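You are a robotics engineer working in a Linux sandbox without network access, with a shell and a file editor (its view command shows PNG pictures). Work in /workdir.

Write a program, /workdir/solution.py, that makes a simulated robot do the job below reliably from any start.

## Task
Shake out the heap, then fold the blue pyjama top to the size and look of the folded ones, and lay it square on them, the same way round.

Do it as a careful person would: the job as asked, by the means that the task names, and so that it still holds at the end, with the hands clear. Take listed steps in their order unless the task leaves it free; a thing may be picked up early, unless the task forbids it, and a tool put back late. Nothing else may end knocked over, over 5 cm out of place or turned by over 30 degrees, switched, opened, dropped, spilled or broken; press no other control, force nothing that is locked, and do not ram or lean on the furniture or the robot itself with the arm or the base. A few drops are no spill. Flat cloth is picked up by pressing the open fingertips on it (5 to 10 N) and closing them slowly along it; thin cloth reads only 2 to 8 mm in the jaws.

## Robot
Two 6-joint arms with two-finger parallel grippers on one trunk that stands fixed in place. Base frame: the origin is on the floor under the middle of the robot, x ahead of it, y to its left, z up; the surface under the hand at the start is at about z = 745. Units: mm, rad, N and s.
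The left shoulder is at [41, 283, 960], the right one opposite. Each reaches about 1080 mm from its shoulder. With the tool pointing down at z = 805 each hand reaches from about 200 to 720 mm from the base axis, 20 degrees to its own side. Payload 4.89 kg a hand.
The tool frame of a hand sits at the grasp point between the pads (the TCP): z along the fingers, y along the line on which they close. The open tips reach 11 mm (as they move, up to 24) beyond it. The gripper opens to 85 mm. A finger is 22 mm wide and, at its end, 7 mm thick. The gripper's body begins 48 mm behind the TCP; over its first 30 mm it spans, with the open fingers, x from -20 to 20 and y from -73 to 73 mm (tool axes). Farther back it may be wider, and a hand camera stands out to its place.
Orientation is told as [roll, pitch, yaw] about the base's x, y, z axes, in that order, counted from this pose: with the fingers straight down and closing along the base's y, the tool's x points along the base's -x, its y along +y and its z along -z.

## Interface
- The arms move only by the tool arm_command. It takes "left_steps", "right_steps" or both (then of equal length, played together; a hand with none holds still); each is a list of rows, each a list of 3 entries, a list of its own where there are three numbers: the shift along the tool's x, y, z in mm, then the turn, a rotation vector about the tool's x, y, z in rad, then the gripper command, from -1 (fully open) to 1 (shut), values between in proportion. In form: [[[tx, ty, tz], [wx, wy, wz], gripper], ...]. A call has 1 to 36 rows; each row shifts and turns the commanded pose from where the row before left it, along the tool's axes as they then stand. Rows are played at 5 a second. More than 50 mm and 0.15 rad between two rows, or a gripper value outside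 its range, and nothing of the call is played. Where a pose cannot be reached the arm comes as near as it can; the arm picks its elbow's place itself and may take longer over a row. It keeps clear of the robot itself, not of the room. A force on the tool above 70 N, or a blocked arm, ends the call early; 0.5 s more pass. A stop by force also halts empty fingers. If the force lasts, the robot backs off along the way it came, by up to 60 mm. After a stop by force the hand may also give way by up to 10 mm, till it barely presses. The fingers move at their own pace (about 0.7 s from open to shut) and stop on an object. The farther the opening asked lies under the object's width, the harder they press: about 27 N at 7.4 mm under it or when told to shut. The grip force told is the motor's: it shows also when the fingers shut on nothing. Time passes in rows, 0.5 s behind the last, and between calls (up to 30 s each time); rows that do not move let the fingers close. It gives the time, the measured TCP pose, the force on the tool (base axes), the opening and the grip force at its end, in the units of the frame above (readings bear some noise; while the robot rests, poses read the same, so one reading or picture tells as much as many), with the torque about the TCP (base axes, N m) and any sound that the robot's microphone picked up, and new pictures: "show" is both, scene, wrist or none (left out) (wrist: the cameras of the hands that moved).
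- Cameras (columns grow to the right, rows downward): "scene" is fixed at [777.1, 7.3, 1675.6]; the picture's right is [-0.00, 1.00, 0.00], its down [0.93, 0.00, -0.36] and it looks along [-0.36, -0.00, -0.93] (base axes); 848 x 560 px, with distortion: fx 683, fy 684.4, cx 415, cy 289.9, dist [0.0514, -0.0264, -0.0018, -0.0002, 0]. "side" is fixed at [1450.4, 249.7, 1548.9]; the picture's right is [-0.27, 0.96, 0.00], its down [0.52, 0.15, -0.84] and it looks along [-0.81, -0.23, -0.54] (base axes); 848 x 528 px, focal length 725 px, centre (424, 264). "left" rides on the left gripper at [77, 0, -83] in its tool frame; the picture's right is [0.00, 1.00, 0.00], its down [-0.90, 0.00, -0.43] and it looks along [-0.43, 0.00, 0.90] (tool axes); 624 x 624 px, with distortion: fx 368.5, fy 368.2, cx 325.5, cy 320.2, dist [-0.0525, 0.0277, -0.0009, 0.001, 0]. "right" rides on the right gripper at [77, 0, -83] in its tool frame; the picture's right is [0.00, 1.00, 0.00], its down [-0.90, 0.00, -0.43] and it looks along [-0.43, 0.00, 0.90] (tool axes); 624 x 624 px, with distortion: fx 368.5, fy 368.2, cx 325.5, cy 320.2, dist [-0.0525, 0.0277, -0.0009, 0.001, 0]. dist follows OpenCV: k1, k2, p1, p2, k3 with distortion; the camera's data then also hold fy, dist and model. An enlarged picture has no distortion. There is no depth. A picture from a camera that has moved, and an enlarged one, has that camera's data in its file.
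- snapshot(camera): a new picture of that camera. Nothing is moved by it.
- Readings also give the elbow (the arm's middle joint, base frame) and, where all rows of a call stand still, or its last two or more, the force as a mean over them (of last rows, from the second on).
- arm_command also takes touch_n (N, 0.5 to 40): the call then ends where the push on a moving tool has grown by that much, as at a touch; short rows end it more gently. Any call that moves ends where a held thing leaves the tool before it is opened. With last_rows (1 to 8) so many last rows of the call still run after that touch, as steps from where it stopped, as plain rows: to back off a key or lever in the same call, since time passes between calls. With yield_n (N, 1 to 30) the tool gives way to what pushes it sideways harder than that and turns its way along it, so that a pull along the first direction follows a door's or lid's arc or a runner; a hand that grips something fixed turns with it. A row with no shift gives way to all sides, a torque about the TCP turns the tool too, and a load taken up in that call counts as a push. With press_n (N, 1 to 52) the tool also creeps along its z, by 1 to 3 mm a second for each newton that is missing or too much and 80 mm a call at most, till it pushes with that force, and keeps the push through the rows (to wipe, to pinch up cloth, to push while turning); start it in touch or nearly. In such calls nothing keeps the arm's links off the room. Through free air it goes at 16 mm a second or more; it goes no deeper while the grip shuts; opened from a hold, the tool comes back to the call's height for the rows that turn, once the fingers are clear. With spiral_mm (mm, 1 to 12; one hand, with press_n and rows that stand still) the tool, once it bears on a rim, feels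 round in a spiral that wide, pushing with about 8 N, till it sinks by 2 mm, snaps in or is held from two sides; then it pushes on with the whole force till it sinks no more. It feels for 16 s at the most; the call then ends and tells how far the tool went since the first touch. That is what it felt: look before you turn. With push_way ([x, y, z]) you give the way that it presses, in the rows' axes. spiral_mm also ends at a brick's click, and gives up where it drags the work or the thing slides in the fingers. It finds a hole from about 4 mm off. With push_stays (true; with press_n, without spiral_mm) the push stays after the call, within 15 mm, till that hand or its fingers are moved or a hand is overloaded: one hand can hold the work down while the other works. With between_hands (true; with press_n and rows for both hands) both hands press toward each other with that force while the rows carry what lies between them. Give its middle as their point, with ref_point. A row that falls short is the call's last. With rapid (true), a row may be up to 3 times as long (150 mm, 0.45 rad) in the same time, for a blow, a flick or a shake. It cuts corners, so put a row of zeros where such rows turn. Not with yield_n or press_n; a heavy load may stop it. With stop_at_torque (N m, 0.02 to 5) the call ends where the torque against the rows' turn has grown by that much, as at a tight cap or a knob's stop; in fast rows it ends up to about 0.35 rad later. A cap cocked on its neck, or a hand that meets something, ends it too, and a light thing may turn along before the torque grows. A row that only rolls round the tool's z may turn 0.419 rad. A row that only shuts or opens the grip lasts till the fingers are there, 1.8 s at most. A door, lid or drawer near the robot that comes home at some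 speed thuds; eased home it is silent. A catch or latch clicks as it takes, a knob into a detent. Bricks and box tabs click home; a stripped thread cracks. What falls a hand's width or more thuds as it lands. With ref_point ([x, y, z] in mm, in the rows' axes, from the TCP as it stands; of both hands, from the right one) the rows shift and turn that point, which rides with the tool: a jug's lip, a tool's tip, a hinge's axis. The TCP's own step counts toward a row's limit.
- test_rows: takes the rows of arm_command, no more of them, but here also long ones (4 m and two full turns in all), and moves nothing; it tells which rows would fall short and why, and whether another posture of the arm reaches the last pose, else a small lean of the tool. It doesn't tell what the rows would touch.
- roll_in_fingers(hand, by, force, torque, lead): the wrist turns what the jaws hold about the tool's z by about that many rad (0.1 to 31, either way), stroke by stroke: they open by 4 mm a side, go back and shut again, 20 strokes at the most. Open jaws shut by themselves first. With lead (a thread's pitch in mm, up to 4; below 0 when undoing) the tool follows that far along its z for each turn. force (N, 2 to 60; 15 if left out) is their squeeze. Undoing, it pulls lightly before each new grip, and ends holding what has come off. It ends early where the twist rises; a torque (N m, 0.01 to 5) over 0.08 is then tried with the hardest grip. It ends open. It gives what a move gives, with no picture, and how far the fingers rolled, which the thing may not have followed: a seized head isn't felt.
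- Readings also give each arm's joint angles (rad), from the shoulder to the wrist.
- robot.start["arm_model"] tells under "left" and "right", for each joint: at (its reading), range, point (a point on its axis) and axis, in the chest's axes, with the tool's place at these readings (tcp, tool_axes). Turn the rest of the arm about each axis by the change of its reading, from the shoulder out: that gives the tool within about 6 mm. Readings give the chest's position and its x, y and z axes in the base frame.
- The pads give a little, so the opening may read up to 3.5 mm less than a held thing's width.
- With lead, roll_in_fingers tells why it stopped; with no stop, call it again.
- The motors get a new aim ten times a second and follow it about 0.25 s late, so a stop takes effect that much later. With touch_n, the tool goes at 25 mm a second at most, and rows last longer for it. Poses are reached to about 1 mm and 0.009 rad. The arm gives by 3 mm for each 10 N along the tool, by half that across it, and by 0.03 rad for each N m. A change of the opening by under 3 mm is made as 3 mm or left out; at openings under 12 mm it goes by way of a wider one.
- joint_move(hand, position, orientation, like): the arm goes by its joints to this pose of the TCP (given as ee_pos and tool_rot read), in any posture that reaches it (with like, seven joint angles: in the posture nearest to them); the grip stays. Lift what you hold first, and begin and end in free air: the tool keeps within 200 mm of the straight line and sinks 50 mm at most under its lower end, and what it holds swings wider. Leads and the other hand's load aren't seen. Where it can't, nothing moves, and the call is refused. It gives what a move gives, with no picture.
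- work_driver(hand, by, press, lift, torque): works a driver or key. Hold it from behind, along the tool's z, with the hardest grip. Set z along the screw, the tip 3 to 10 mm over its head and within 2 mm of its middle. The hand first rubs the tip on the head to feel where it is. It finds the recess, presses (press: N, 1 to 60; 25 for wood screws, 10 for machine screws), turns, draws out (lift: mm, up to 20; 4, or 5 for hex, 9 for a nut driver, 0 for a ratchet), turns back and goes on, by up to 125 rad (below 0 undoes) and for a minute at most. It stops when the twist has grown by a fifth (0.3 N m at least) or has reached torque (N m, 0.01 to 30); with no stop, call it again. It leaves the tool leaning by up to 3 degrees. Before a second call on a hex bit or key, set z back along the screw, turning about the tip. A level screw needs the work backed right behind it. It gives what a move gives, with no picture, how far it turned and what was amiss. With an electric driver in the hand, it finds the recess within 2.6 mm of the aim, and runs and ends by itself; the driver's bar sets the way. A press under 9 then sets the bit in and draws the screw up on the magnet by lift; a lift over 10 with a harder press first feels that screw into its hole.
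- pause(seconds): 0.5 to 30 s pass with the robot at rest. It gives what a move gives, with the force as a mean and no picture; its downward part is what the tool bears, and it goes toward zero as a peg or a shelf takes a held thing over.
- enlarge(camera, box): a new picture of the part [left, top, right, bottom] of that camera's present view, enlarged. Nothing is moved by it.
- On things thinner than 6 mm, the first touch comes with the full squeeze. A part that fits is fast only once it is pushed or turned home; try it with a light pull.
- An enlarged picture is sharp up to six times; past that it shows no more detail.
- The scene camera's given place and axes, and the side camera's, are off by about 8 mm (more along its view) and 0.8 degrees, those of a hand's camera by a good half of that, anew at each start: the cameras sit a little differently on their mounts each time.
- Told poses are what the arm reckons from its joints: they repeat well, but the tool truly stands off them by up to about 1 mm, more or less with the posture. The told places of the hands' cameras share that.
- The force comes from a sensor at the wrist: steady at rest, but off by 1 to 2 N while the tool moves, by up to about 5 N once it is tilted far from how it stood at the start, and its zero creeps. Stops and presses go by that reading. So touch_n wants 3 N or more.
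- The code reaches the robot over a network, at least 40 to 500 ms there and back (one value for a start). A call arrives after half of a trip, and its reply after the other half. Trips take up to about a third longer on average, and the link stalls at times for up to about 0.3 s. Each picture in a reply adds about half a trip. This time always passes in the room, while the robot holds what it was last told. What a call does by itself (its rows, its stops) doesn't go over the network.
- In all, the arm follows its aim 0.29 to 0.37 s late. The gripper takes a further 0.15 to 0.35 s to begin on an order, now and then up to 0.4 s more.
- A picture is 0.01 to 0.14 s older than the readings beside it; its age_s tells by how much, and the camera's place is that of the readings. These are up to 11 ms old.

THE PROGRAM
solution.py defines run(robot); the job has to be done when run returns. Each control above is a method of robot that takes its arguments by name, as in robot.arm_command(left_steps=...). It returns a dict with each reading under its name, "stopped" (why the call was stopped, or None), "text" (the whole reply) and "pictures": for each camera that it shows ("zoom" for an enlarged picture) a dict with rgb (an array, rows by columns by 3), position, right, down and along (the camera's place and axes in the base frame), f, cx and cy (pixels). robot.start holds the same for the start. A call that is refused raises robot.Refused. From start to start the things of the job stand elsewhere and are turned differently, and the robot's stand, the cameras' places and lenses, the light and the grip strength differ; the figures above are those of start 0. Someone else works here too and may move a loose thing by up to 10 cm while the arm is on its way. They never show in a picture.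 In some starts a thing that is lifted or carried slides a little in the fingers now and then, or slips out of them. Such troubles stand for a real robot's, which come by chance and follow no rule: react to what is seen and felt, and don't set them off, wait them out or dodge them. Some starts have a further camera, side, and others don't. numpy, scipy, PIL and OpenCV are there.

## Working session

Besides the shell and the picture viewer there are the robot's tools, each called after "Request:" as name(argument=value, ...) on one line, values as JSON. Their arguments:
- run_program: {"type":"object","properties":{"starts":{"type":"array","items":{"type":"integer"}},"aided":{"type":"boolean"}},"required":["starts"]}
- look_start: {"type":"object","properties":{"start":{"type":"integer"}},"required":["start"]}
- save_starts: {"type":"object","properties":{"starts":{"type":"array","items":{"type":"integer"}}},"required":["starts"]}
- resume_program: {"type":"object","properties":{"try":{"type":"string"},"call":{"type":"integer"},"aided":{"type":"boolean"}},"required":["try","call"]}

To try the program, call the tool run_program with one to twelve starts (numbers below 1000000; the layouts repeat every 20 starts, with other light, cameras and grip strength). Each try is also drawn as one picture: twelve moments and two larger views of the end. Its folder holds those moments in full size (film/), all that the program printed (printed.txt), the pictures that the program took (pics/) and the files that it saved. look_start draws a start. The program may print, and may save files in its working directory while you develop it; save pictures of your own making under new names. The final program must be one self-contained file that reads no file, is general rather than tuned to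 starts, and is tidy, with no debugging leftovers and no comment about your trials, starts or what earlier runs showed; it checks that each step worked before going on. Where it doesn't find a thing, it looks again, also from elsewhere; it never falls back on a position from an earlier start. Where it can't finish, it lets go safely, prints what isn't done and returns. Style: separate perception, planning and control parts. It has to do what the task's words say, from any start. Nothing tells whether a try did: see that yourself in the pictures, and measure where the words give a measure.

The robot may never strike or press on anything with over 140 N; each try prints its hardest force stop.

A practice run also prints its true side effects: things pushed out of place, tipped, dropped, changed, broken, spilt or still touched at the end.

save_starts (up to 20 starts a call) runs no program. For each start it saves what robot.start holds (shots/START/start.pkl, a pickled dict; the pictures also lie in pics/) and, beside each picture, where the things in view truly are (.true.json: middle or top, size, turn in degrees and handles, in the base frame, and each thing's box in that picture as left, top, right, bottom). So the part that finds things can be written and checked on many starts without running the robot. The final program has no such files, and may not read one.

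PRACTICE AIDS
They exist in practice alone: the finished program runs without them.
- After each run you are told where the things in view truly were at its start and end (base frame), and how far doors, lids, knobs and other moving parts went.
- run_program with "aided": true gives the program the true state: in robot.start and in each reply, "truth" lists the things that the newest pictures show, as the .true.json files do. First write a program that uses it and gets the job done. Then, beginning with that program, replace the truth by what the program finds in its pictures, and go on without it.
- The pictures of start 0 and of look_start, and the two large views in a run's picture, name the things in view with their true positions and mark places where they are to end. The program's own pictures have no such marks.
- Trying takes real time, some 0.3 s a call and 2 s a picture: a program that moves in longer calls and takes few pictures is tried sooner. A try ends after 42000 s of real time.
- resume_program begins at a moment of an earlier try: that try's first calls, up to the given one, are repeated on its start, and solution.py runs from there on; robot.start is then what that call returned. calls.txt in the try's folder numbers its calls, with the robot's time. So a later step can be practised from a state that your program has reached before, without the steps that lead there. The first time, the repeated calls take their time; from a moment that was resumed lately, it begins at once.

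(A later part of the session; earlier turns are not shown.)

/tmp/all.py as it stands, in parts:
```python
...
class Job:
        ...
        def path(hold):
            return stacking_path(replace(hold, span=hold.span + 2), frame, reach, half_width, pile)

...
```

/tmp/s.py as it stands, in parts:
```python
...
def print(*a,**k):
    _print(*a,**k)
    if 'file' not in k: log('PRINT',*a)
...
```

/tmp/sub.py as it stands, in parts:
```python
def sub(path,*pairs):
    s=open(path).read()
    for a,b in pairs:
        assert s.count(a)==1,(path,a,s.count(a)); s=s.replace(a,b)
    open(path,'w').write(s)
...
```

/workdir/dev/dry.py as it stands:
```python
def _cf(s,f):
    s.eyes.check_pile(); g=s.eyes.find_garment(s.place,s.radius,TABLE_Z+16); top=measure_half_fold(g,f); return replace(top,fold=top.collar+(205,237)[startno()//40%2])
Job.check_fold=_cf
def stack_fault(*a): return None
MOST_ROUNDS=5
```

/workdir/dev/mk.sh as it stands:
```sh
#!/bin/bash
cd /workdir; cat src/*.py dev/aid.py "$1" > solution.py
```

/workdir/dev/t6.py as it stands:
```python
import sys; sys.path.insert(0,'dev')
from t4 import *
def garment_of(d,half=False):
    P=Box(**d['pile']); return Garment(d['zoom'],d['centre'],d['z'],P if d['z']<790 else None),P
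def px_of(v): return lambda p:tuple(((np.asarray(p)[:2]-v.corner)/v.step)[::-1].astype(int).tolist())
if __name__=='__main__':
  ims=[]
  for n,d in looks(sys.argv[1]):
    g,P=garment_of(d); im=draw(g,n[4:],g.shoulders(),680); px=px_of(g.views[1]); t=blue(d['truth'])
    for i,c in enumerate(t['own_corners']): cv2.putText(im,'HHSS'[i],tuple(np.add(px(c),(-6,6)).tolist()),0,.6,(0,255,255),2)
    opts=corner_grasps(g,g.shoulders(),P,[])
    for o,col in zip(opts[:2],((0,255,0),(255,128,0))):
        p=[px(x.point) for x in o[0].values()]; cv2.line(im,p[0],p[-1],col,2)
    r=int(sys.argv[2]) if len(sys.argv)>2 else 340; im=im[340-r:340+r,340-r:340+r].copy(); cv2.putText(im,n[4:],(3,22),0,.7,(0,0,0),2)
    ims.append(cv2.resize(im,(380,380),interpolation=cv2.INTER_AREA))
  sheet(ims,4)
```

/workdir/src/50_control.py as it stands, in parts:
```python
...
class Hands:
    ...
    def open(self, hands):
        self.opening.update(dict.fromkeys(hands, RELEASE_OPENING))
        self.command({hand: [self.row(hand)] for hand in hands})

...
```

```bash
cd /workdir; cat src/50_control.py src/60_eyes.py
```

```text
# ---------------------------------------------------------------------------
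# Control: the hands
# ---------------------------------------------------------------------------

FULL_OPENING, PINCH_OPENING, RELEASE_OPENING = 85.0, 38.0, 30.0
PINCH_FORCE = 7.0
HOLDING_WIDTH = 1.2         # the jaws read less than this when they are empty
CLOSING_RAMP = (28.0, 19.0, 10.0, 0.0, 0.0, 0.0, 0.0)
FREE_ROWS, CLOTH_ROWS = 36, 16      # the most rows in a call; with cloth the grip is checked more often


def in_parts(items, most):
    """The items in as few even parts as can be."""
    bounds = np.linspace(0, len(items), -(-len(items) // most) + 1).round().astype(int)
    return [items[start:end] for start, end in zip(bounds, bounds[1:])]


class Hands:
    """Moves the arms and keeps the newest readings."""

    def __init__(self, robot):
        self.robot = robot
        self.reading = robot.start
        self.pile = None
        self.opening = dict.fromkeys(HANDS, PINCH_OPENING)

    def force(self, hand):
        return np.array(self.reading[hand + "_ft_force"], float)

    def pose(self, hand):
        rotation = Rotation.from_euler("xyz", self.reading[hand + "_tool_rot"]).as_matrix() @ FINGERS_DOWN
        return np.array(self.reading[hand + "_ee_pos"], float), rotation

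    def aims(self):
        return {hand: aim_of(*self.pose(hand)) for hand in HANDS}

    def holding(self):
        return [hand for hand in HANDS if self.opening[hand] == 0 and self.reading[hand + "_grip_width"] > HOLDING_WIDTH]

    def hold(self):
        return Hold.of(self.aims(), self.holding())

    def plan(self, waypoints, start=None):
        return plan_route(start or self.aims(), waypoints, self.pile)

    def first_route(self, paths, trouble):
        for path in paths:
            route = self.plan(path)
            if route:
                return route
        raise Setback(trouble)

    def row(self, hand, shift=(0, 0, 0), turn=(0, 0, 0), opening=None):
        opening = self.opening[hand] if opening is None else opening
        return [list(map(float, shift)), list(map(float, turn)), float(1 - 2 * opening / FULL_OPENING)]

    def rows(self, hand, poses):
        return [self.row(hand, axes.T @ (next_tcp - tcp), Rotation.from_matrix(axes.T @ next_axes).as_rotvec())
                for (tcp, axes), (next_tcp, next_axes) in zip([self.pose(hand)] + poses, poses)]

    def command(self, rows, **options):
        held = self.holding()
        try:
            self.reading = self.robot.arm_command(**{hand + "_steps": steps for hand, steps in rows.items()}, **options)
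        except self.robot.Refused as refusal:
            self.reading = self.robot.pause(seconds=0.5)
            raise Setback("a move was refused: %s" % refusal) from refusal
        if self.holding() != held and "press_n" not in options:
            raise Setback("the cloth slipped from the fingers")
        if self.reading["stopped"] and "touch_n" not in options:
            raise Setback("a move ended early: %s" % self.reading["stopped"])

    def play(self, poses, hands, **options):
        rows = {hand: self.rows(hand, [pair[hand] for pair in poses]) for hand in hands}
        if any(length(shift) > 50 or length(turn) > 0.15 for steps in rows.values() for shift, turn, _ in steps):
            options["rapid"] = True
        self.command(rows, **options)

    def follow(self, route, shift=ROW_SHIFT, rest=0):
        hands = [hand for hand in HANDS if route[-1][hand] is not route[0][hand]]
        poses = sample_route(route, shift)
        poses += poses[-1:] * rest
        for part in in_parts(poses, CLOTH_ROWS if self.holding() else FREE_ROWS):
            self.play(part, hands)
        for hand in hands:
            if length(self.pose(hand)[0] - poses[-1][hand][0]) > 15:
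                raise Setback("the %s arm fell short of its goal" % hand)

    def move(self, waypoints, **options):
        self.follow(self.first_route([waypoints], "no clear way for the arms"), **options)

    def travel(self, paths):
        """Take the empty hands along the first path that works, by way of the sides if need be."""
        paths = list(paths)
        detours = [[], [PARKED]] + [[{hand: PARKED[hand]} for hand in order] for order in permutations(HANDS)]
        self.follow(self.first_route((way + path for way in detours for path in paths), "no clear way for the arms"), rest=1)

    def feel(self, route, hands, force):
        """Follow a short route slowly, until a hand meets a force."""
        for part in in_parts(sample_route(route, 5.0), CLOTH_ROWS):
            self.play(part, hands, touch_n=force)
            if self.reading["stopped"]:
                return

    def pinch(self, route, hands):
        """Sink along the route, press the open fingertips on the cloth and close them slowly along it."""
        unloaded = {hand: self.force(hand)[2] for hand in hands}
        self.feel(route, hands, 4.0)
        down = np.mean([self.pose(hand)[1].T @ -UP for hand in hands], axis=0)
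        press = {"press_n": PINCH_FORCE + float(np.clip(np.mean(list(unloaded.values())), -3, 3)),
                 "push_way": (down / length(down)).tolist()}
        for _ in range(5):
            self.command({hand: [self.row(hand)] * 3 for hand in hands}, **press)
            if all(self.force(hand)[2] - unloaded[hand] > 0.55 * PINCH_FORCE for hand in hands):
                break
        self.opening.update(dict.fromkeys(hands, 0.0))
        # The tips rock by a millimetre as they close, as a row that stands still would wait for the full squeeze.
        self.command({hand: [self.row(hand, ((-1) ** i, 0, 0), opening=opening) for i, opening in enumerate(CLOSING_RAMP)]
                      for hand in hands}, **press)

    def pull_taut(self, limit):
        """Draw the hands apart until the cloth between them is straight; returns the hold with a little slack."""
        hold = self.hold()
        route = self.plan([replace(hold, span=limit).at(hold.centre, self.aims()["left"].point[2])])
        if route and limit > hold.span + 5:
            self.feel(route, HANDS, 3.0)
        hold = self.hold()
        return replace(hold, span=hold.span - 14)

    def shake(self, hold, strokes):
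        """Jerk the hanging cloth up and down."""
        hands = self.holding()
        z = self.aims()[hands[0]].point[2]
        route = self.first_route(([hold.at(hold.centre, z + rise)] for rise in (110, 70)), "no room to shake the cloth")
        high = {hand: pose_of(route[-1][hand]) for hand in hands}
        low = {hand: (tcp - (route[-1][hand].point[2] - z) * UP, axes) for hand, (tcp, axes) in high.items()}
        self.play([high, high, low, low] * strokes, hands)

    def open(self, hands):
        self.opening.update(dict.fromkeys(hands, RELEASE_OPENING))
        self.command({hand: [self.row(hand)] for hand in hands})

    def let_go(self, hands=HANDS):
        """Open the fingers, draw them back off the cloth and lift them."""
        self.open(hands)
        self.command({hand: [self.row(hand, (0, 0, -22))] * 2 + [self.row(hand, self.pose(hand)[1].T @ UP * 30)] * 2
                      for hand in hands})

    def brush_off(self, way):
        """Let go with a sweep that turns a rolled edge back flat."""
        route = self.plan(brushing_path(self.aims(), way))
        if route is None:
            return self.let_go()
        for aim in (station[hand] for station in route[1:] for hand in HANDS):
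            dip = RELEASE_OPENING / 3 * np.sin(np.radians(max(aim.lean @ heading(way), 0)))     # of the trailing finger
            aim.point = aim.point + dip * UP
        self.open(HANDS)
        self.follow(route, shift=20)

    def pat(self):
        """Lightly press down the thickest corner of what lies on the pile."""
        for hand in sorted(HANDS, key=lambda hand: SIDE[hand] * pile_flank(self.pile)):
            *above, down, away = patting_path(hand, self.pile)
            route = self.plan([{OTHER[hand]: PARKED[OTHER[hand]]}] + above)
            descent = route and self.plan([down], route[-1])
            if descent:
                self.follow(route, rest=1)
                self.feel(descent, [hand], PINCH_FORCE)
                return self.move([away], shift=25)

    def reach_for(self, grasps, turn=0.0, onward=None):
        """A route down to the grasps that allows a turn and the onward path after it, or None."""
        aside = [{hand: PARKED[hand]} for hand in HANDS if hand not in grasps]
        for yaws in grasp_yaws(grasps, turn, self.pile)[:12]:
            *above, down = approach(grasps, yaws)
            route = self.plan(aside + above)
            descent = route and self.plan([down], route[-1])
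            if descent and (onward is None or self.plan(onward(Hold.of(descent[-1], grasps)), descent[-1])):
                return route, descent
        return None

    def take(self, grasps, routes):
        """Pinch the cloth; returns the hands that came up empty."""
        self.opening.update(dict.fromkeys(grasps, PINCH_OPENING))
        self.follow(routes[0], rest=1)
        self.pinch(routes[1], list(grasps))
        return [hand for hand in grasps if hand not in self.holding()]


# ---------------------------------------------------------------------------
# Control: the hand cameras
# ---------------------------------------------------------------------------

SURVEY_SPOTS = np.array([(540, 0), (860, 0), (700, -330), (700, 330), (420, 0)], float)
WIDE_VIEW = 260.0
STACK_Z = TABLE_Z + 40       # a first guess at the pile's height
FREE_RIM = 0.93


class Eyes:
    """Looks with the hand cameras, and keeps track of the table and the pile."""

    def __init__(self, hands):
        self.hands = hands
        self.table = None
        self.offsets = np.zeros((2, 2))     # of the two cameras from their told places

    @property
    def pile(self):
        return self.hands.pile

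    def view(self, target, radius, slant=0, turns=(0,)):
        self.hands.travel(viewpoints(target, radius, self.pile, slant, turns))
        pictures = [self.hands.robot.snapshot(camera=hand)["pictures"][hand] for hand in HANDS]
        return list(map(shifted, pictures, self.offsets))

    def close_ups(self, pictures, points, z):
        points = np.concatenate([at_height(points, height) for height in (TABLE_Z, z + 30)])
        pictures = [self.hands.robot.enlarge(camera=hand, box=box_round(picture, points))["pictures"]["zoom"]
                    for hand, picture in zip(HANDS, pictures)]
        return list(map(shifted, pictures, self.offsets))

    def view_pile(self, pile):
        return self.close_ups(self.view(pile.origin, 190), pile.corners(50), pile.top)

    def survey(self):
        """Find the table and the pile on it; returns where the heap was seen."""
        pictures = self.view(SURVEY_SPOTS[0], WIDE_VIEW)
        for spot in SURVEY_SPOTS[1:]:
            pictures += self.view(spot, WIDE_VIEW)
            self.table = find_table(pictures)
            for moon in sight_moons(pictures, STACK_Z) if self.table else []:
                self.hands.pile = self.pile_under(moon)
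                if self.pile:
                    sighting = sight_garment(pictures, self.table, self.pile)
                    return sighting[0].mean(0) if sighting else spot
        raise Setback("the folded tops are nowhere to be seen")

    def pile_under(self, moon):
        """The pile that bears this moon, with its height, or None. The moon also tells the cameras' offsets."""
        views = [self.view(moon, 190, 22), self.view(moon, 190, 0, (90, 60, 0)), self.view(moon, 190, -10)]
        fix = triangulate_moon(views, moon, STACK_Z)
        if fix is None:
            return None
        place, offsets = fix
        self.offsets = self.offsets + offsets
        found = measure_pile(list(map(shifted, views[-1], offsets)), place[:2], float(place[2]))
        return found[0] if found and found[1] > 0.6 else None

    def check_pile(self):
        """Measure the pile anew; while other cloth covers it, it stays as it was seen last."""
        known = self.pile
        found = measure_pile(self.view_pile(known), known.origin, known.top)
        if not found or found[1] < FREE_RIM:
            for moon in sight_moons(self.view(known.origin, WIDE_VIEW), known.top):
                if length(moon - known.origin) < 170:
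                    again = measure_pile(self.view(moon, 210), moon, known.top)
                    found = again if again and (not found or again[1] > found[1]) else found
        if found:
            pile, free = found
            if free >= FREE_RIM or max(abs(pile.length - known.length), abs(pile.width - known.width)) < 10:
                self.hands.pile = pile

    def find_garment(self, place, radius, z=CLOTH_Z):
        """The loose top, looked for at a place and then all over the table; None if it isn't there."""
        for spot in [place, *SURVEY_SPOTS]:
            pictures = self.view(spot, radius)
            sighting = sight_garment(pictures, self.table, self.pile)
            for _ in range(2):
                if sighting and not sighting[1]:
                    pictures = self.view((sighting[0].min(0) + sighting[0].max(0)) / 2, WIDE_VIEW + 20)
                    sighting = sight_garment(pictures, self.table, self.pile)
            if sighting:
                points = sighting[0]
                return Garment(self.close_ups(pictures, points, z), (points.min(0) + points.max(0)) / 2, z, self.pile)
            radius = WIDE_VIEW
        return None

    def see_stack(self):
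        """What lies on the pile, seen together with it."""
        return Garment(self.view_pile(self.pile), self.pile.origin, self.pile.top + 28)
```

```bash
cd /workdir; cat src/70_job.py; cat dev/aid.py; cat dev/fake.py
```

```text
# ---------------------------------------------------------------------------
# The job
# ---------------------------------------------------------------------------

MOST_ROUNDS, MOST_STACKINGS = 28, 4
TIME_LIMIT, TIME_TO_REFOLD = 1000.0, 260.0
OPEN_ENOUGH = 0.77
SMOOTH_ENOUGH = 0.021


def stack_fault(stack, top, pile):
    """What is wrong with the folded top on the pile, or None. Top is what it was like before the last fold."""
    front = stack.front
    if front is None or front.neckline < 0.78:
        return "its collar and front don't lie smooth on top"
    ends = pile.local(front.frame.point(np.array([top.collar, top.fold]), 0.0))
    if np.abs(ends - [(-pile.length / 2 - 3, 0), (pile.length / 2 + 3, 0)]).max() > 19:
        return "it doesn't lie square on the pile"
    with_collar = replace(pile, origin=pile.point(-3.0, 0.0), length=pile.length + 6)
    if with_collar.distance(front.outline).max() > 18:
        return "it sticks out over the pile"
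    return None


class Job:
    def __init__(self, robot):
        self.hands = Hands(robot)
        self.eyes = Eyes(self.hands)
        self.place, self.radius = None, 180.0       # where the top is expected, and how far it may spread
        self.spreadings = self.smoothings = self.stackings = 0
        self.most_open = self.length_trim = 0.0
        self.on_pile = False
        self.last_held, self.repeats, self.missed = [], 0, []
        self.undone = "the heap isn't shaken out, and the top is neither folded nor laid on the pile"

    def work(self):
        for _ in range(MOST_ROUNDS):
            try:
                self.advance()
            except Setback as trouble:
                print("Looking again, as", trouble)
                self.set_down()
            time_left = TIME_LIMIT - self.hands.reading["time_s"] - TIME_TO_REFOLD * self.on_pile
            if self.undone is None or self.stackings == MOST_STACKINGS or time_left < 0:
                return

    def advance(self):
        """Look at how things lie, and do the next step that this allows."""
        if self.hands.pile is None:
            self.place = self.eyes.survey()
        if self.on_pile:
            return self.take_off_pile()
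        self.eyes.check_pile()
        garment = self.eyes.find_garment(self.place, self.radius)
        if garment is None:
            self.on_pile = True
            raise Setback("the top doesn't lie loose on the table")
        self.place, self.most_open = garment.centre, max(self.most_open, garment.openness)
        shoulders = garment.shoulders() if self.spreadings else None
        for grasps in self.shoulder_options(shoulders):
            if self.most_open < OPEN_ENOUGH - 0.02 * max(self.spreadings - 3, 0):
                if self.take(grasps):
                    return self.spread(SHOULDER_DROP + 20, BODY_WIDTH - 30, None)
            elif self.fold_bottom(grasps, shoulders):
                return self.stack(self.check_fold(shoulders.face_up))
        shunned = [(place, 35.0 * (1 + self.repeats)) for place in self.last_held] + [(place, 90.0) for place in self.missed]
        for grasps, hem in corner_grasps(garment, shoulders, self.hands.pile, shunned)[:30]:
            if self.take(grasps):
                return self.spread(HEM_DROP, SHOULDER_SPAN, 320.0) if hem else self.spread(None, BODY_WIDTH - 30, 460.0)
        raise Setback("the arms can't get at the cloth")

    def take(self, grasps, turn=None, onward=None):
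        """Pinch the cloth; False if the arms can't get at these grasps or can't go on from there."""
        routes = self.hands.reach_for(grasps, 90 - bar_of(grasps) if turn is None else turn, onward)
        if routes is None:
            return False
        empty = self.hands.take(grasps, routes)
        if empty:
            self.missed += [grasps[hand].point for hand in empty]
            raise Setback("a pinch came up empty")
        again = all(any(length(grasp.point - place) < 60 for place in self.last_held) for grasp in grasps.values())
        self.repeats = self.repeats + 1 if again else 0
        return True

    def shoulder_options(self, shoulders):
        for grasps in shoulder_grasps(shoulders.frame, *SHOULDER_PINCH) if shoulders else []:
            misses = sum(length(grasp.point - place) < 15 for grasp in grasps.values() for place in self.missed)
            if clear_of(self.hands.pile, grasps) and misses < 2:
                yield grasps

    def take_off_pile(self):
        """Lift the top off the pile again, by its collar if that shows, and lay it out."""
        pile = self.hands.pile
        self.on_pile = False
        front = self.eyes.see_stack().front
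        options = shoulder_grasps(front.frame, 32.0, 62.0, pile.top + 12) if front else []
        options += [{hand: Grasp(pile.origin, pile.axis, 90, pile.top + 12)} for hand in HANDS]
        if not any(self.take(grasps) for grasps in options):
            raise Setback("the arms can't get at the cloth on the pile")
        self.undone = "the top is neither folded nor laid on the pile"
        self.spread(HEM_DROP, BODY_WIDTH - 30, None)

    def spread(self, drop, low_span, widest):
        """Lift what the hands hold, stretch it up to the widest span, shake it and lay it out flat."""
        hands, table, pile = self.hands, self.eyes.table, self.hands.pile
        hold = hands.hold()
        hands.move(lifting_path(hold, hanging_place(table, pile), (drop or 370) + 25))
        hold = hands.pull_taut(widest) if widest and len(hold.yaws) == 2 else hands.hold()
        hands.shake(hold, 1 if drop else 2)
        self.lay_out(hold, drop or np.clip(0.8 * FLAT_AREA / max(hold.span, 1), 320, 410), low_span)
        self.spreadings += 1

    def lay_out(self, hold, drop, low_span):
        paths = spreading_paths(hold, drop, low_span, self.eyes.table, self.hands.pile)
        route = self.hands.first_route(paths, "there is no room to lay the cloth out")
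        self.hands.follow(route, shift=42)
        ends = [Hold.of(station, hold.yaws).centre for station in route if station[next(iter(hold.yaws))].point[2] > TABLE_Z + drop - 40]
        self.release((ends[-1] + self.hands.hold().centre) / 2, WIDE_VIEW)

    def release(self, place, radius, brushing=None):
        holding, aims = self.hands.holding(), self.hands.aims()
        self.place, self.radius = place, radius
        self.last_held, self.missed = [aims[hand].point[:2] for hand in holding], []
        if brushing is None:
            self.hands.let_go(holding)
        else:
            self.hands.brush_off(brushing)

    def folded_size(self):
        """The length that the top is to get, and how far from its middle the sides are folded."""
        return self.hands.pile.length + 7, self.hands.pile.width / 2 - 2.5

    def can_stack(self, top):
        """Whether the arms could go on from a half folded top, even if it came to lie a little off."""
        pile, half_width = self.hands.pile, self.folded_size()[1]
        for error in (-15.0, 15.0):
            off = replace(top, frame=Frame(top.frame.point(error, 0.0), top.frame.axis))
            path = partial(stacking_path, top=off, half_width=half_width, pile=pile)
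            if not any(self.hands.reach_for(grasps, wrap(pile.axis - top.frame.axis), path)
                       for grasps in islice(side_grasps(off, half_width, pile), 1)):
                return False
        return True

    def fold_bottom(self, grasps, shoulders):
        """Lift the top by its shoulders and lay it down with its bottom folded under; False if the arms can't."""
        hands, table, pile = self.hands, self.eyes.table, self.hands.pile
        facing = shoulders.facing(bar_of(grasps))
        lifting_place = (self.place + hanging_place(table, pile)) / 2
        places = bottom_fold_places(facing, self.folded_size()[0] + self.length_trim, table, pile)
        for top in islice(filter(self.can_stack, places), 4):
            path = partial(bottom_fold_path, top=top, facing=facing, lifting_place=lifting_place)
            if self.take(grasps, wrap(top.frame.axis + 90 * facing - 90) + 90 - bar_of(grasps), path):
                self.undone = "the top is neither folded nor laid on the pile"
                waypoints = path(hands.hold())
                hands.move(waypoints[:3], rest=2)
                hands.move(waypoints[3:], shift=32)
                # Shoulders that were pinched from behind roll over to the front.
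                self.release(top.frame.point(0.4 * top.fold, 0.0), 210.0, None if shoulders.face_up else top.frame.axis + 180)
                return True
        return False

    def check_fold(self, pinched_in_front):
        """The half folded top, if it is fit to go on with."""
        self.eyes.check_pile()
        garment = self.eyes.find_garment(self.place, self.radius, TABLE_Z + 16)
        if garment is None:
            raise Setback("the top isn't where it was folded")
        self.place, top = garment.centre, measure_half_fold(garment, pinched_in_front)
        if garment.front.wrinkles > SMOOTH_ENOUGH * (1 + 0.5 * self.smoothings):
            self.smoothings += 1
            raise Setback("the front is wrinkled")
        excess = top.fold - top.collar - self.folded_size()[0]
        if abs(excess) > 16:
            self.length_trim = np.clip(self.length_trim - 0.6 * excess, -15, 15)
            raise Setback("the folded length is off by %d mm" % excess)
        return top

    def stack(self, top):
        """Fold the sides under while laying the top on the pile."""
        hands, pile, half_width = self.hands, self.hands.pile, self.folded_size()[1]
        path = partial(stacking_path, top=top, half_width=half_width, pile=pile)
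        if not any(self.take(grasps, wrap(pile.axis - top.frame.axis), path) for grasps in side_grasps(top, half_width, pile)):
            raise Setback("the arms can't get at the folded top's side")
        waypoints = path(hands.hold())
        hands.move(waypoints[:3], shift=38, rest=2)
        hands.move(waypoints[3:], shift=30)
        self.on_pile, self.stackings = True, self.stackings + 1
        self.release(pile.origin, WIDE_VIEW)
        hands.pat()
        fault = stack_fault(self.eyes.see_stack(), top, pile)
        self.undone = fault and "the folded top lies on the pile, but " + fault
        if fault:
            raise Setback(fault)

    def set_down(self):
        """Leave on the table whatever the hands still hold, and get them clear of it."""
        hands = self.hands
        try:
            holding = hands.holding()
            if any(hands.aims()[hand].point[2] > hands.pile.top + 60 for hand in holding):
                if len(holding) == 1:
                    hands.let_go([OTHER[holding[0]]])
                    hands.travel([[{OTHER[holding[0]]: PARKED[OTHER[holding[0]]]}]])
                self.lay_out(hands.hold(), 410.0, BODY_WIDTH - 30)
        except Setback as trouble:
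            print("Letting go here, as", trouble)
        try:
            low = [hand for hand in HANDS if hands.opening[hand] == 0 or hands.aims()[hand].point[2] < HOVER_Z + 40]
            if low:
                hands.let_go(low)
        except Setback as trouble:
            print("The hands aren't clear, as", trouble)


def run(robot):
    job = Job(robot)
    job.work()
    print("Not done: %s." % job.undone if job.undone else "The top lies folded on the pile.")


import os,pickle,time,json
T0=time.time(); LOG=open('log.txt','a'); STATE={'n':0,'truth':None}
def startno(): return int(os.getcwd().split('start')[-1].split('_')[0])
def log(*a): print(*a,file=LOG,flush=True)
def rnd(x): return np.round(x).astype(int).tolist()
def top(truth): return ([t for t in truth or [] if t['name'].startswith('blue')] or [None])[0]
def wrapm(cls,name,after=None,before=None):
    f=getattr(cls,name)
    def g(s,*a,**k):
        if before: before(s,*a,**k)
        r=f(s,*a,**k)
        if after: after(s,r,*a,**k)
        return r
    setattr(cls,name,g)
_cmd=Hands.command
def _command(s,rows,**o):
    try: _cmd(s,rows,**o)
    finally:
        l=s.reading; log('   t',l['time_s'],round(time.time()-T0),len(next(iter(rows.values()))),*[k for k in o if k!='push_way'],*[f"{h[0]}:{rnd(l[h+'_ee_pos'])} F{l[h+'_ft_force']} w{l[h+'_grip_width']} f{l[h+'_finger_force']}" for h in rows],(l['stopped'] or '')[:90])
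Hands.command=_command
def dump(name,**d):
    STATE['n']+=1; name='%02d_%s'%(STATE['n'],name); pickle.dump(dict(d,truth=STATE['truth']),open(name+'.pkl','wb')); return name
class Spy:
    def __init__(s,r): s.r=r; s.Refused=r.Refused; s.start=r.start
    def arm_command(s,**k): return s.r.arm_command(**k)
    def pause(s,**k): return s.r.pause(**k)
    def enlarge(s,**k): return s.r.enlarge(**k)
    def snapshot(s,**k):
        r=s.r.snapshot(**k)
        if r.get('truth'): STATE['truth']=list({t['name']+str(t.get('centre',[0,0,0])[2]>766 and 'yaw' in t):t for t in (STATE['truth'] or [])+r['truth']}.values())
        return r
def _view(s,r,*a): s.last=r; s.all=getattr(s,'all',[])+r
wrapm(Eyes,'view',_view)
def _zoom(s,r,*a): s.zoom=r
wrapm(Eyes,'close_ups',_zoom)
def box(b): return b and (rnd(b.origin),round(b.axis,1),round(b.length),round(b.width),round(b.top))
wrapm(Eyes,'survey',lambda s,r:log(dump('survey',pictures=s.all),'table',box(s.table),'pile',box(s.pile),'heap',rnd(r),'offsets',s.offsets.round(1).tolist()))
wrapm(Eyes,'check_pile',lambda s,r:log(dump('pile',zoom=s.zoom,pile=vars(s.pile)) if STATE['n']<2 else 'pile',box(s.pile)))
def _garment(s,g,place=None,radius=None,z=None):
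    if g is None: return log('no garment')
    t=top(STATE['truth']); sh=g.shoulders(); f=g.front; nk=f and round(f.neckline,2); f=f and f.frame
    log(dump('look' if z is None and place is not None else 'half' if place is not None else 'stack',zoom=s.zoom,centre=g.views[0].corner+340,z=g.views[0].z,pile=vars(s.pile),table=vars(s.table)),'open %.2f'%g.openness,'shoulders',sh and (rnd(sh.frame.origin),round(sh.frame.axis),sh.face_up,round(sh.misfit,1)),'print',f and (rnd(f.origin),round(f.axis)),'neck',nk)
    if t: log('   truth',json.dumps({k:v for k,v in t.items() if k not in('name','box')}))
wrapm(Eyes,'find_garment',_garment); wrapm(Eyes,'see_stack',_garment)
wrapm(Hands,'take',before=lambda s,g,r:log('TAKE',{h:(rnd(x.point),round(x.closing),round(r[1][-1][h].yaw),rnd(r[1][-1][h].lean)) for h,x in g.items()}))
def _follow(s,route,*a,**k):
    if s.holding(): log('   route',[{h[0]:(rnd(st[h].point),round(st[h].yaw),rnd(st[h].lean)) for h in s.holding()} for st in route[1:]])
wrapm(Hands,'follow',before=_follow)
for n in ('spread','fold_bottom','stack','take_off_pile','set_down'): wrapm(Job,n,before=lambda s,*a,n=n:log('STEP',n,[x for x in a if not isinstance(x,(Shoulders,HalfFold,dict))]))
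_mhf=measure_half_fold
def measure_half_fold(*a):
    s=_mhf(*a); log('HALF fold %.0f collar %.0f hem %.0f slope %.2f'%(s.fold,s.collar,s.hem,s.slope),a[1]); return s
_print=print
def print(*a,**k):
    _print(*a,**k)
    if 'file' not in k: log('PRINT',*a)
_run=run
def run(robot):
    try: _run(Spy(robot))
    except StopIteration: log('stopped by plan')
"kinematic stand-in for the robot that draws flat textures: catches program and planning errors"
import sys,os,pickle,json,time,glob,cv2,numpy as np
sys.path.insert(0,'/workdir/dev'); from data import *
S=load_src(); globals().update({k:S[k] for k in 'TopView Frame Box heading azimuth pieces at_height length wrap Posture Rotation FINGERS_DOWN HANDS find_print find_shoulders grown'.split()})
def cut(pic,c,z,frame_of,r=330):
    v=TopView(pic,c,r,z); m=min(pieces(S['opened'](v.cloth(),3),6000),key=lambda p:length(v.middle(p)-c)); f=frame_of(v,m)
    g=f.point(np.arange(-450,450.)[:,None],np.arange(-450,450.)); rgb=v.redraw(np.asarray(pic['rgb'],'f4')); w=np.median(rgb[v.seen&~grown(m,20)&grown(m,40)],0)
    return np.dstack([v.sample(rgb[...,i]/w[i]*200,g) for i in range(3)]+[v.sample(m,g)]).astype('f4')
def textures():
    if os.path.exists('/tmp/tex.pkl'): return pickle.load(open('/tmp/tex.pkl','rb'))
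    T={}; L=lambda n:pickle.load(open('/workdir/runs/009_start%s.pkl'%n,'rb'))
    d=L('10/a_sleeves'); t=blue(d['truth']); oc=np.array(t['own_corners'])[:,:2]; c=np.array(t['centre'][:2])
    T['sleeves']=cut(d['zoom']['right'],c,751,lambda v,m:Frame(oc[:2].mean(0),azimuth(oc[0]-oc[1])-90))
    d=L('2/b_hem'); T['flat']=cut(d['zoom']['right'],np.array(blue(d['truth'])['centre'][:2]),751,lambda v,m:find_shoulders(v,m).frame)
    x=T['flat'][:,::-1].copy(); y=grown(x[...,0]>x[...,2]-5,3)&~grown(x[...,3]<.5,8); x[y,:3]=np.median(x[x[...,3]>.9],0)[:3]; T['back']=x
    d=L('10/d_half'); T['half']=cut(d['zoom']['right'],np.array(blue(d['truth'])['centre'][:2]),759,find_print)
    d=L('10/h_end'); T['packet']=cut(d['zoom']['right'],np.array(blue(d['truth'])['centre'][:2]),800,find_print)
    s=pickle.load(open('/workdir/runs/003_start10/s1.pkl','rb')); s['truth']=json.load(open('/workdir/shots/10/pics/000_scene.true.json'))['things']; x=max([t for t in s['truth'] if 'yaw' in t],key=lambda t:t['centre'][2]); c=np.array(x['centre'][:2])
    T['pile']=cut(s['pictures']['right'],c,786,lambda v,m:Frame(c,x['yaw']-90),170); c=np.array(blue(s['truth'])['centre'][:2])
    T['heap']=cut(s['pictures']['right'],c,770,lambda v,m:Frame(c,0.),150)
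    pickle.dump(T,open('/tmp/tex.pkl','wb')); return T
TEX=textures()
class Fake:
    class Refused(Exception): pass
    def __init__(s,k):
        s.start=pickle.load(open(f'/workdir/shots/{k%20}/start.pkl','rb')); tr=json.load(open(f'/workdir/shots/{k%20}/pics/000_scene.true.json'))['things']
        x=max([t for t in tr if 'yaw' in t],key=lambda t:t['centre'][2]); s.pile=Box(np.array(x['centre'][:2]),x['yaw']-90,229,189,786.)
        s.cloth=('heap',Frame(np.array(blue(tr)['centre'][:2]),0.),770); s.st=dict(s.start); s.n=0; s.track=[]; s.good=1 if k//20%2==0 else -1; s.cpu=0; s.k=k
    def arm_command(s,left_steps=None,right_steps=None,rapid=False,**k):
        s.st=dict(s.st); s.n+=1; was=s.st['left_grip_width']; P={}; s.st['stopped']=None
        if left_steps and right_steps: assert len(left_steps)==len(right_steps)
        for h,rows in(('left',left_steps),('right',right_steps)):
            if not rows: continue
            assert 1<=len(rows)<=36; json.dumps(rows)
            p=np.array(s.st[h+'_ee_pos']); R=Rotation.from_euler('xyz',s.st[h+'_tool_rot']).as_matrix()@FINGERS_DOWN; P[h]=[]
            if k.get('touch_n')==3 and left_steps and right_steps:
                span=length(np.array(s.sp)); rows=rows[:max(1,int(((380 if s.cloth[0]=='heap' else 285)-span)/10))]
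            for t,w,gr in rows:
                f=3 if rapid else 1
                assert np.linalg.norm(t)<=50*f and np.linalg.norm(w)<=.15*f and -1<=gr<=1,(t,w,gr)
                p=p+R@t; R=R@Rotation.from_rotvec(w).as_matrix(); P[h].append(p+22*R[:,2])
                if Posture(h,p,R).stretch>814: print('   !! reach',h,p.round())
                if s.pile.distance(P[h][-1])<0 and P[h][-1][2]<786:
                    if 'touch_n' in k: break
                    print('   !! pile hit',h,p.round())
            if 'press_n' in k: p[2]=772 if s.pile.distance(p)>0 else 815
            s.st[h+'_ee_pos']=p.round(1).tolist(); s.st[h+'_tool_rot']=Rotation.from_matrix(R@FINGERS_DOWN).as_euler('xyz').tolist()
            s.st[h+'_grip_width']=max(3.,(1-gr)*42.5); s.st[h+'_finger_force']=30; s.st[h+'_ft_force']=[0,0,7. if 'press_n' in k else 0]
        s.sp=np.array(s.st['left_ee_pos'])-s.st['right_ee_pos']
        if len(P)==2 and was<4: s.track+=list(zip(P['left'],P['right']))
        if was<4 and s.st['left_grip_width']>20 and len(s.track)>12:
            L,R=s.track[-1]; c=((L+R)/2)[:2]; bar=azimuth(L-R); kind=s.cloth[0]
            def side(z): m=[((a+b)/2)[:2] for a,b in s.track if a[2]>z][-1]; return 1 if (m-c)@heading(bar+90)>0 else -1
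            back=bar+90*side(745+(150 if kind!='half' else 170))
            if kind in('heap','packet'): s.cloth=('sleeves',Frame(c+290*heading(back),back+180),751)
            elif kind=='sleeves': s.cloth=('flat' if (abs(wrap(bar-(back+180)-90))<90)==(s.good>0) else 'back',Frame(c+348*heading(back),back+180),751)
            elif kind in('flat','back'):
                if (abs(wrap(bar-back-90))<90)!=(s.good>0): print('   !! face down',)
                s.cloth=('half',Frame(c-55*heading(back),back),759)
            else: s.cloth=('packet',Frame(c-148*heading(back+90)+84*heading(back),back+90),800)
            s.track=[]; print('   ',s.cloth[0],s.cloth[1].origin.round(),round(wrap(s.cloth[1].axis)),'bar',round(bar),end=';')
        s.st['time_s']=round(s.st['time_s']+.2*len(left_steps or right_steps)+.75,1)
        return s.st
    def render(s,h,box=None):
        t0=time.process_time()
        p=np.array(s.st[h+'_ee_pos']); R=Rotation.from_euler('xyz',s.st[h+'_tool_rot']).as_matrix()@FINGERS_DOWN
        c=dict(position=(p+R@[77,0,-83]).tolist(),right=R[:,1].tolist(),down=(R@[-.903,0,-.43]).tolist(),along=(R@[-.43,0,.903]).tolist(),f=368.,cx=325.,cy=320.)
        if box: z=624/(box[2]-box[0]); assert min(box)>=0 and max(box)<=624 and all(type(b) is int for b in box); c.update(f=368*z,cx=(325-box[0])*z,cy=(320-box[1])*z)
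        v,u=np.indices((624,624)); d=np.array(c['along'])+((u-c['cx'])/c['f'])[...,None]*c['right']+((v-c['cy'])/c['f'])[...,None]*c['down']
        hit=lambda z:(np.array(c['position'])+d*((z-c['position'][2])/np.minimum(d[...,2:],-1e-3)))[...,:2]
        q=hit(745); im=np.where((Box(np.array([1000.,-130]),45.,800,1150).distance(q)<0)[...,None],200.,np.array([120.,100,80]))
        for name,f,z in sorted([s.cloth,('pile',s.pile,786)],key=lambda x:x[2]):
            l=(f.local(hit(z))/(1.065 if name=='pile' else [.965,1] if name=='half' and s.good<0 else .96 if name=='packet' else 1)+450).astype('f4'); t=cv2.remap(TEX[name],l[...,1],l[...,0],cv2.INTER_LINEAR); im=im*(1-t[...,3:])+t[...,:3]*t[...,3:]
        s.cpu+=time.process_time()-t0
        c['position']=(np.array(c['position'])-np.array([4,-6] if h=='left' else [-3,-5])@np.array([c['right'],c['down']])).tolist()
        return dict(c,rgb=im.clip(0,255).astype('u1'))
    def snapshot(s,camera): return dict(s.st,pictures={camera:s.render(camera)})
    def enlarge(s,camera,box): return {'pictures':{'zoom':s.render(camera,box)}}
if __name__=='__main__':
    cv2.setNumThreads(1)
    for k in map(int,sys.argv[2:]):
        os.makedirs(f'/tmp/f_start{k}',exist_ok=True); os.chdir(f'/tmp/f_start{k}'); os.system('rm -f log.txt *.pkl'); t=time.process_time()
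        g={'__name__':'__main__'}; exec(compile(open(sys.argv[1]).read(),sys.argv[1],'exec'),g)
        r=Fake(k); g['run'](r); print('== end',k,r.st['time_s'],r.n,'cpu',round(time.process_time()-t-r.cpu,1),flush=True)
```

```bash
cd /workdir; bash dev/mk.sh dev/dry.py; (timeout 560 python3 dev/fake.py /workdir/solution.py 0 1 2 3 4 25 26 27 28 29 > /tmp/a.txt 2>&1 &) ; timeout 560 python3 dev/fake.py /workdir/solution.py 50 51 52 53 54 75 76 77 78 79 > /tmp/b.txt 2>&1; sleep 5; cut -c1-330 /tmp/a.txt /tmp/b.txt
```

```text
    sleeves [769. 116.] -5 bar 85;    flat [ 716. -211.] 15 bar 105;    half [ 661. -339.] 45 bar 135;    packet [428. -69.] 42 bar 42;The top lies folded on the pile.
== end 0 146.2 60 cpu 11.3
    sleeves [739. 262.] -25 bar 65;    flat [726. 314.] -45 bar 45;   !! reach right [877. -27. 895.]
    half [698.  25.] 40 bar 130;    packet [ 480. -136.] 36 bar 36;The top lies folded on the pile.
== end 1 154.0 62 cpu 12.5
    sleeves [769.  36.] -5 bar 85;    flat [ 716. -210.] 15 bar 105;    half [ 748. -285.] 55 bar 145;    packet [480. -98.] 55 bar 55;The top lies folded on the pile.
== end 2 144.2 60 cpu 11.3
    sleeves [ 775. -250.] 15 bar 105;    flat [741. 339.] -45 bar 45;    half [748.  21.] 20 bar 110;    packet [ 539. -138.] 59 bar 59;The top lies folded on the pile.
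== end 3 152.2 60 cpu 10.6
    sleeves [728. 207.] -15 bar 75;    flat [716. 210.] -15 bar 75;    half [681.  21.] 45 bar 135;    packet [ 459. -185.] 45 bar 45;The top lies folded on the pile.
== end 4 149.4 60 cpu 11.8
    sleeves [755. 325.] -45 bar 45;    back [726. 334.] -45 bar 45;    half [859. 181.] 135 bar 45;    packet [ 517. -150.] 47 bar 47;The top lies folded on the pile.
== end 25 150.8 59 cpu 11.1
    sleeves [ 768. -227.] 15 bar 105;    back [ 726. -314.] 45 bar 135;   !! reach left [877.  27. 895.]
    half [972. -59.] 160 bar 70;    packet [461. -87.] 37 bar 37;The top lies folded on the pile.
== end 26 155.8 61 cpu 11.7
    sleeves [ 768. -207.] 15 bar 105;    back [ 726. -314.] 45 bar 135;   !! reach left [877.  27. 895.]
    half [952. -19.] 160 bar 70;    packet [511. -84.] 59 bar 59;The top lies folded on the pile.
== end 27 151.4 60 cpu 11.6
    sleeves [ 769. -247.] 15 bar 105;    back [722. 304.] -35 bar 55;    half [972. -39.] 160 bar 70;    packet [ 499. -135.] 54 bar 54;The top lies folded on the pile.
== end 28 157.9 59 cpu 11.5
    sleeves [770. 116.] -5 bar 85;    back [716. 210.] -15 bar 75;    half [859. 161.] 135 bar 45;    packet [424. -88.] 46 bar 46;The top lies folded on the pile.
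== end 29 146.8 59 cpu 11.5
    sleeves [688. -53.] -15 bar 75;    flat [716. 190.] -15 bar 75;    half [721. -59.] 45 bar 135;    packet [ 367. -154.] 46 bar 46;The top lies folded on the pile.
== end 50 150.0 60 cpu 11.4
    sleeves [ 768. -247.] 15 bar 105;    flat [ 723. -289.] 25 bar 115;    half [730.  17.] 25 bar 115;    packet [ 524. -126.] 65 bar 65;The top lies folded on the pile.
== end 51 148.2 59 cpu 11.1
    sleeves [755. 325.] -45 bar 45;    flat [739. 341.] -45 bar 45;    half [748.  21.] 20 bar 110;    packet [ 531. -116.] 53 bar 53;The top lies folded on the pile.
== end 52 150.9 60 cpu 11.0
    sleeves [728. 207.] -15 bar 75;    flat [696. 210.] -15 bar 75;    half [ 761. -119.] 45 bar 135;    packet [ 477. -206.] 52 bar 52;The top lies folded on the pile.
== end 53 149.5 60 cpu 11.3
    sleeves [770.  36.] -5 bar 85;    flat [ 716. -191.] 15 bar 105;    half [ 661. -339.] 45 bar 135;    packet [470. -74.] 54 bar 54;The top lies folded on the pile.
== end 54 145.2 60 cpu 11.1
    sleeves [ 768. -247.] 15 bar 105;    back [726. 314.] -45 bar 45;   !! reach right [877. -28. 895.]
    half [859. 181.] 135 bar 45;    packet [ 503. -117.] 47 bar 47;The top lies folded on the pile.
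== end 75 150.2 59 cpu 10.7
    sleeves [755. 325.] -45 bar 45;    back [726. 334.] -45 bar 45;   !! reach right [881. -10. 895.]
    half [843. 130.] 115 bar 25;    packet [ 524. -134.] 38 bar 38;The top lies folded on the pile.
== end 76 151.4 59 cpu 11.2
    sleeves [ 768. -247.] 15 bar 105;    back [ 726. -314.] 45 bar 135;    half [ 910. -183.] 155 bar 65;    packet [452. -41.] 25 bar 25;The top lies folded on the pile.
== end 77 155.9 61 cpu 12.8
    sleeves [757. 323.] -45 bar 45;    back [726. 334.] -45 bar 45;    half [859. 181.] 135 bar 45;    packet [ 540. -135.] 55 bar 55;The top lies folded on the pile.
== end 78 149.2 59 cpu 11.1
    sleeves [749. 207.] -15 bar 75;    back [696. 190.] -15 bar 75;    half [839. 121.] 135 bar 45;    packet [ 475. -194.] 68 bar 68;The top lies folded on the pile.
== end 79 147.2 59 cpu 10.8
```

```bash
cd /workdir; ls runs/016_start233 | head -40; ls runs/016_start233/pics | head -12; head -20 runs/016_start233/calls.txt | cut -c1-300; ls runs/016_start233/film; cat runs/016_start233/pics/$(ls runs/016_start233/pics | grep json | tail -1) | head -50; df -h /workdir | tail -1
```

```text
01_survey.pkl
02_pile.pkl
03_look.pkl
04_look.pkl
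05_look.pkl
06_half.pkl
07_stack.pkl
calls.txt
film
film.png
log.txt
pics
printed.txt
solution.py
000_left.json
000_left.png
000_right.json
000_right.png
000_scene.json
000_scene.png
000_side.json
000_side.png
002_left.json
002_left.png
003_right.json
003_right.png
1 2.9 s arm_command
2 3.1 s snapshot
3 3.4 s snapshot
4 5.5 s arm_command
5 5.7 s snapshot
6 6.0 s snapshot
7 9.8 s arm_command
8 10.0 s snapshot
9 10.3 s snapshot
10 14.0 s arm_command
11 14.3 s snapshot
12 14.6 s snapshot
13 18.0 s arm_command
14 18.3 s snapshot
15 18.7 s snapshot
16 21.7 s arm_command
17 21.9 s snapshot
18 22.3 s snapshot
19 22.6 s enlarge
20 22.9 s enlarge
00_0s.png
01_14s.png
02_33s.png
03_46s.png
04_58s.png
05_76s.png
06_88s.png
07_108s.png
08_125s.png
09_140s.png
10_173s.png
11_186s.png
{"position": [539.8, -198.4, 1239.4], "right": [0.0138, 0.982, 0.1883], "down": [0.9499, -0.0718, 0.3043], "along": [0.3123, 0.1747, -0.9338], "f": 530.2, "cx": 328.2, "cy": 471.2, "age_s": 0.025}/dev/vda        252G  8.8G   73G  11% /
```

```bash
cd /workdir; cat dev/t12.py; echo ------; cat dev/t8.py; echo -----; cat dev/t18.py; echo ----; cat dev/data.py
```

```text
"shoulder score parts on all looks, against the truth"
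import sys; sys.path.insert(0,'dev')
from t6 import *
def parts(view,mask):
    shifts=np.arange(-14.,15.)[:,None]; out=[]
    for misfit,frame in shoulder_lines(contour_of(view,mask))[:40]:
        sideways,downward=heading(frame.axis+90),heading(frame.axis)
        seams=[view.line_strength(frame.point(ARMHOLE[:,0]-SHOULDER_EDGE,side*(ARMHOLE[:,1]+shifts)),sideways) for side in(1,-1)]
        seams=[ndimage.maximum_filter1d(s,5,axis=0).mean(1).max() for s in seams]
        collar=view.line_strength(frame.point(np.arange(20.,42.)[:,None]-SHOULDER_EDGE,np.arange(-24,25,6.)),downward)
        collar=ndimage.maximum_filter1d(collar,5,axis=0).mean(1).max()
        chest=view.sample(mask,frame.point(np.arange(20,141,20.)[:,None],np.arange(-110,111,20.))).mean()
        out.append((misfit+5*(2-sum(seams))+4*(1-collar)+40*(1-chest),misfit,*seams,collar,chest,frame))
    return sorted(out,key=lambda x:x[0])
if __name__=='__main__':
  for pat in sys.argv[1:]:
    for n,d in looks(pat):
        t=blue(d['truth']); g,P=garment_of(d); neck=np.array(t['neck'][:2]); line=f"{n[4:]:22} open {g.openness:.2f} "
        if g.openness<.3: continue
        for v,m in zip(g.views,g.masks):
            p=parts(v,m) if m.any() else []
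            if p: line+=' | %.1f (%.1f s %.2f %.2f c %.2f ch %.2f) neck %s'%(*p[0][:6],np.round(p[0][6].local(neck)).astype(int))
            else: line+=' | -'
        print(line,flush=True)
------
"rows of looks per run, with the grasps that were taken"
import sys,re; sys.path.insert(0,'dev')
from t6 import *
rows=[]; N=int(sys.argv[2]); size=int(sys.argv[3])
for k in sys.argv[4:]:
    run=f'{sys.argv[1]}_start{k}'; L=open(f'runs/{run}/log.txt').read().split('\n'); ims=[]
    for n,d in looks(run+'/*look.pkl'):
        t=blue(d['truth'])
        if t['lies_open']<0.25 and not os.environ.get('HEAP'): continue
        g,P=garment_of(d); im=draw(g,'',g.shoulders(),680); px=px_of(g.views[1])
        for i,c in enumerate(t['own_corners']+[t['neck']]): cv2.putText(im,'HHSSN'[i],tuple(np.add(px(c),(-8,8)).tolist()),0,.9,(0,255,255),2)
        i=[j for j,l in enumerate(L) if l.startswith(n.split('/')[1])][0]; tk=[l for l in L[i:i+4] if l.startswith('TAKE')]
        if tk: p=[px(np.array(x[0],float)) for x in eval(tk[0][5:]).values()]; cv2.line(im,p[0],p[-1],(0,128,255),3)
        im=im[50:630,50:630].copy(); cv2.putText(im,f"{k}/{n.split('/')[1][:2]} {g.openness:.2f}",(3,570),0,1,(0,0,0),5); cv2.putText(im,f"{k}/{n.split('/')[1][:2]} {g.openness:.2f}",(3,570),0,1,(255,255,255),2)
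        ims.append(cv2.resize(im,(size,size),interpolation=cv2.INTER_AREA))
    rows+=ims
sheet(rows,N)
-----
"stacks of several runs, both cameras"
import sys; sys.path.insert(0,'dev')
from t7 import *
ims=[[],[]]
for run in sys.argv[1:]:
    for n,d in looks(f'{run}*/*stack.pkl'):
        g,P=garment_of(d); T=pile_for(n)
        for i in (0,1):
            im,px=turned(g.views[i],T,-150,150,150,320/300); im=cv2.resize(im,(320,320)); cv2.polylines(im,[np.array([px(c) for c in T.corners()])],True,(0,0,255),1)
            cv2.putText(im,n,(3,16),0,.5,(0,0,255),2); ims[i].append(im)
sheet(ims[0]+ims[1],len(ims[0]))
----
import pickle,glob,os,numpy as np
def blue(truth): return [x for x in truth if x['name'].startswith('blue')][0]
def looks(pattern):
    for f in sorted(glob.glob('/workdir/runs/'+pattern)):
        d=pickle.load(open(f,'rb'))
        yield f[14:-4],d
def load_src(*names):
    ns={}
    files=sorted(glob.glob('/workdir/src/*.py'))
    for f in files: exec(compile(open(f).read(),f,'exec'),ns)
    return ns
```

```bash
cd /workdir; cat dev/t6.py | head -40; ls runs | cut -c1-3 | uniq -c; (timeout 550 python3 dev/t12.py '013_*/*look.pkl' '014_*/*look.pkl' '012_*/*look.pkl' > /tmp/s1.txt 2>&1 &); timeout 550 python3 dev/t12.py '015_*/*look.pkl' '016_*/*look.pkl' > /tmp/s2.txt 2>&1; sleep 20; cat /tmp/s1.txt /tmp/s2.txt | awk '$3>=0.66' | wc -l
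```

```text
import sys; sys.path.insert(0,'dev')
from t4 import *
def garment_of(d,half=False):
    P=Box(**d['pile']); return Garment(d['zoom'],d['centre'],d['z'],P if d['z']<790 else None),P
def px_of(v): return lambda p:tuple(((np.asarray(p)[:2]-v.corner)/v.step)[::-1].astype(int).tolist())
if __name__=='__main__':
  ims=[]
  for n,d in looks(sys.argv[1]):
    g,P=garment_of(d); im=draw(g,n[4:],g.shoulders(),680); px=px_of(g.views[1]); t=blue(d['truth'])
    for i,c in enumerate(t['own_corners']): cv2.putText(im,'HHSS'[i],tuple(np.add(px(c),(-6,6)).tolist()),0,.6,(0,255,255),2)
    opts=corner_grasps(g,g.shoulders(),P,[])
    for o,col in zip(opts[:2],((0,255,0),(255,128,0))):
        p=[px(x.point) for x in o[0].values()]; cv2.line(im,p[0],p[-1],col,2)
    r=int(sys.argv[2]) if len(sys.argv)>2 else 340; im=im[340-r:340+r,340-r:340+r].copy(); cv2.putText(im,n[4:],(3,22),0,.7,(0,0,0),2)
    ims.append(cv2.resize(im,(380,380),interpolation=cv2.INTER_AREA))
  sheet(ims,4)
      1 002
     12 003
      6 004
      1 005
      1 006
      6 007
      1 008
      6 009
     12 010
     12 011
     12 012
     12 013
     12 014
     12 015
     12 016
      1 017
      1 018
      1 019
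      1 020
      1 021
      1 022
80
```

```bash
cd /workdir; cat /tmp/s1.txt /tmp/s2.txt | python3 -c "
import sys,re
for l in sys.stdin:
    p=l.split()
    try: o=float(p[2])
    except: print(l); continue
    s=[float(x) for x in re.findall(r'\| (\d+\.\d)',l)]
    if o>=0.6 and (not s or min(s)>8.0) and (s and min(s)<16): print(l.rstrip())
"
```

```text
start198/05_look       open 0.68  | 13.0 (7.5 s 0.88 0.46 c 0.45 ch 1.00) neck [ -7 -99] | 12.6 (6.9 s 0.84 0.46 c 0.44 ch 1.00) neck [ -9 -99]
start198/07_look       open 0.83  | 15.3 (4.3 s 0.17 0.41 c 0.01 ch 1.00) neck [-5 90] | 15.4 (4.1 s 0.15 0.39 c 0.01 ch 1.00) neck [-6 93]
start132/06_look       open 0.73  | 15.5 (8.6 s 0.08 0.55 c 1.00 ch 1.00) neck [304 -34] | -
start159/07_look       open 0.65  | 16.3 (6.0 s 0.29 0.29 c 0.18 ch 1.00) neck [ -6 -79] | 14.6 (7.3 s 0.44 0.09 c 1.00 ch 1.00) neck [ 54 168]
start203/07_look       open 0.77  | 8.5 (7.8 s 0.85 1.00 c 1.00 ch 1.00) neck [-12   7] | 8.9 (8.9 s 1.00 1.00 c 1.00 ch 1.00) neck [-15   9]
start203/09_look       open 0.69  | 10.0 (4.7 s 0.68 0.66 c 0.51 ch 1.00) neck [-3 86] | 10.2 (5.9 s 0.70 0.78 c 0.58 ch 1.00) neck [-2 79]
start209/07_look       open 0.66  | 15.6 (8.5 s 0.38 0.82 c 0.21 ch 1.00) neck [188 280] | 16.7 (7.7 s 0.00 0.57 c 0.53 ch 1.00) neck [  -7 -112]
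start211/07_look       open 0.72  | 8.3 (6.2 s 1.00 0.85 c 0.68 ch 1.00) neck [-36   7] | 8.2 (6.4 s 1.00 0.86 c 0.75 ch 1.00) neck [-37  10]
start219/06_look       open 0.62  | 14.6 (6.9 s 0.02 0.64 c 0.74 ch 1.00) neck [-3 30] | 13.5 (6.5 s 0.29 0.80 c 0.38 ch 1.00) neck [-6 11]
start232/05_look       open 0.81  | 10.9 (6.0 s 0.85 0.31 c 0.82 ch 1.00) neck [-35   3] | 11.3 (7.2 s 0.86 0.56 c 0.70 ch 1.00) neck [-35  -6]
start232/06_look       open 0.70  | 14.3 (8.5 s 0.79 0.06 c 1.00 ch 1.00) neck [340 -47] | 15.7 (8.4 s 0.49 0.05 c 1.00 ch 1.00) neck [342 -55]
```

```bash
cd /workdir; cat > /tmp/p.py <<'E'
import sys; sys.path.insert(0,'dev')
from sub import *
print(open('dev/sub.py').read())
E
python3 /tmp/p.py; cat dev/none.py
```

```text
def sub(path,*pairs):
    s=open(path).read()
    for a,b in pairs:
        assert s.count(a)==1,(path,a,s.count(a)); s=s.replace(a,b)
    open(path,'w').write(s)
def between(path,a,b,new):
    s=open(path).read(); i=s.index(a); j=s.index(b,i) if b else len(s); open(path,'w').write(s[:i]+new+s[j:])
```

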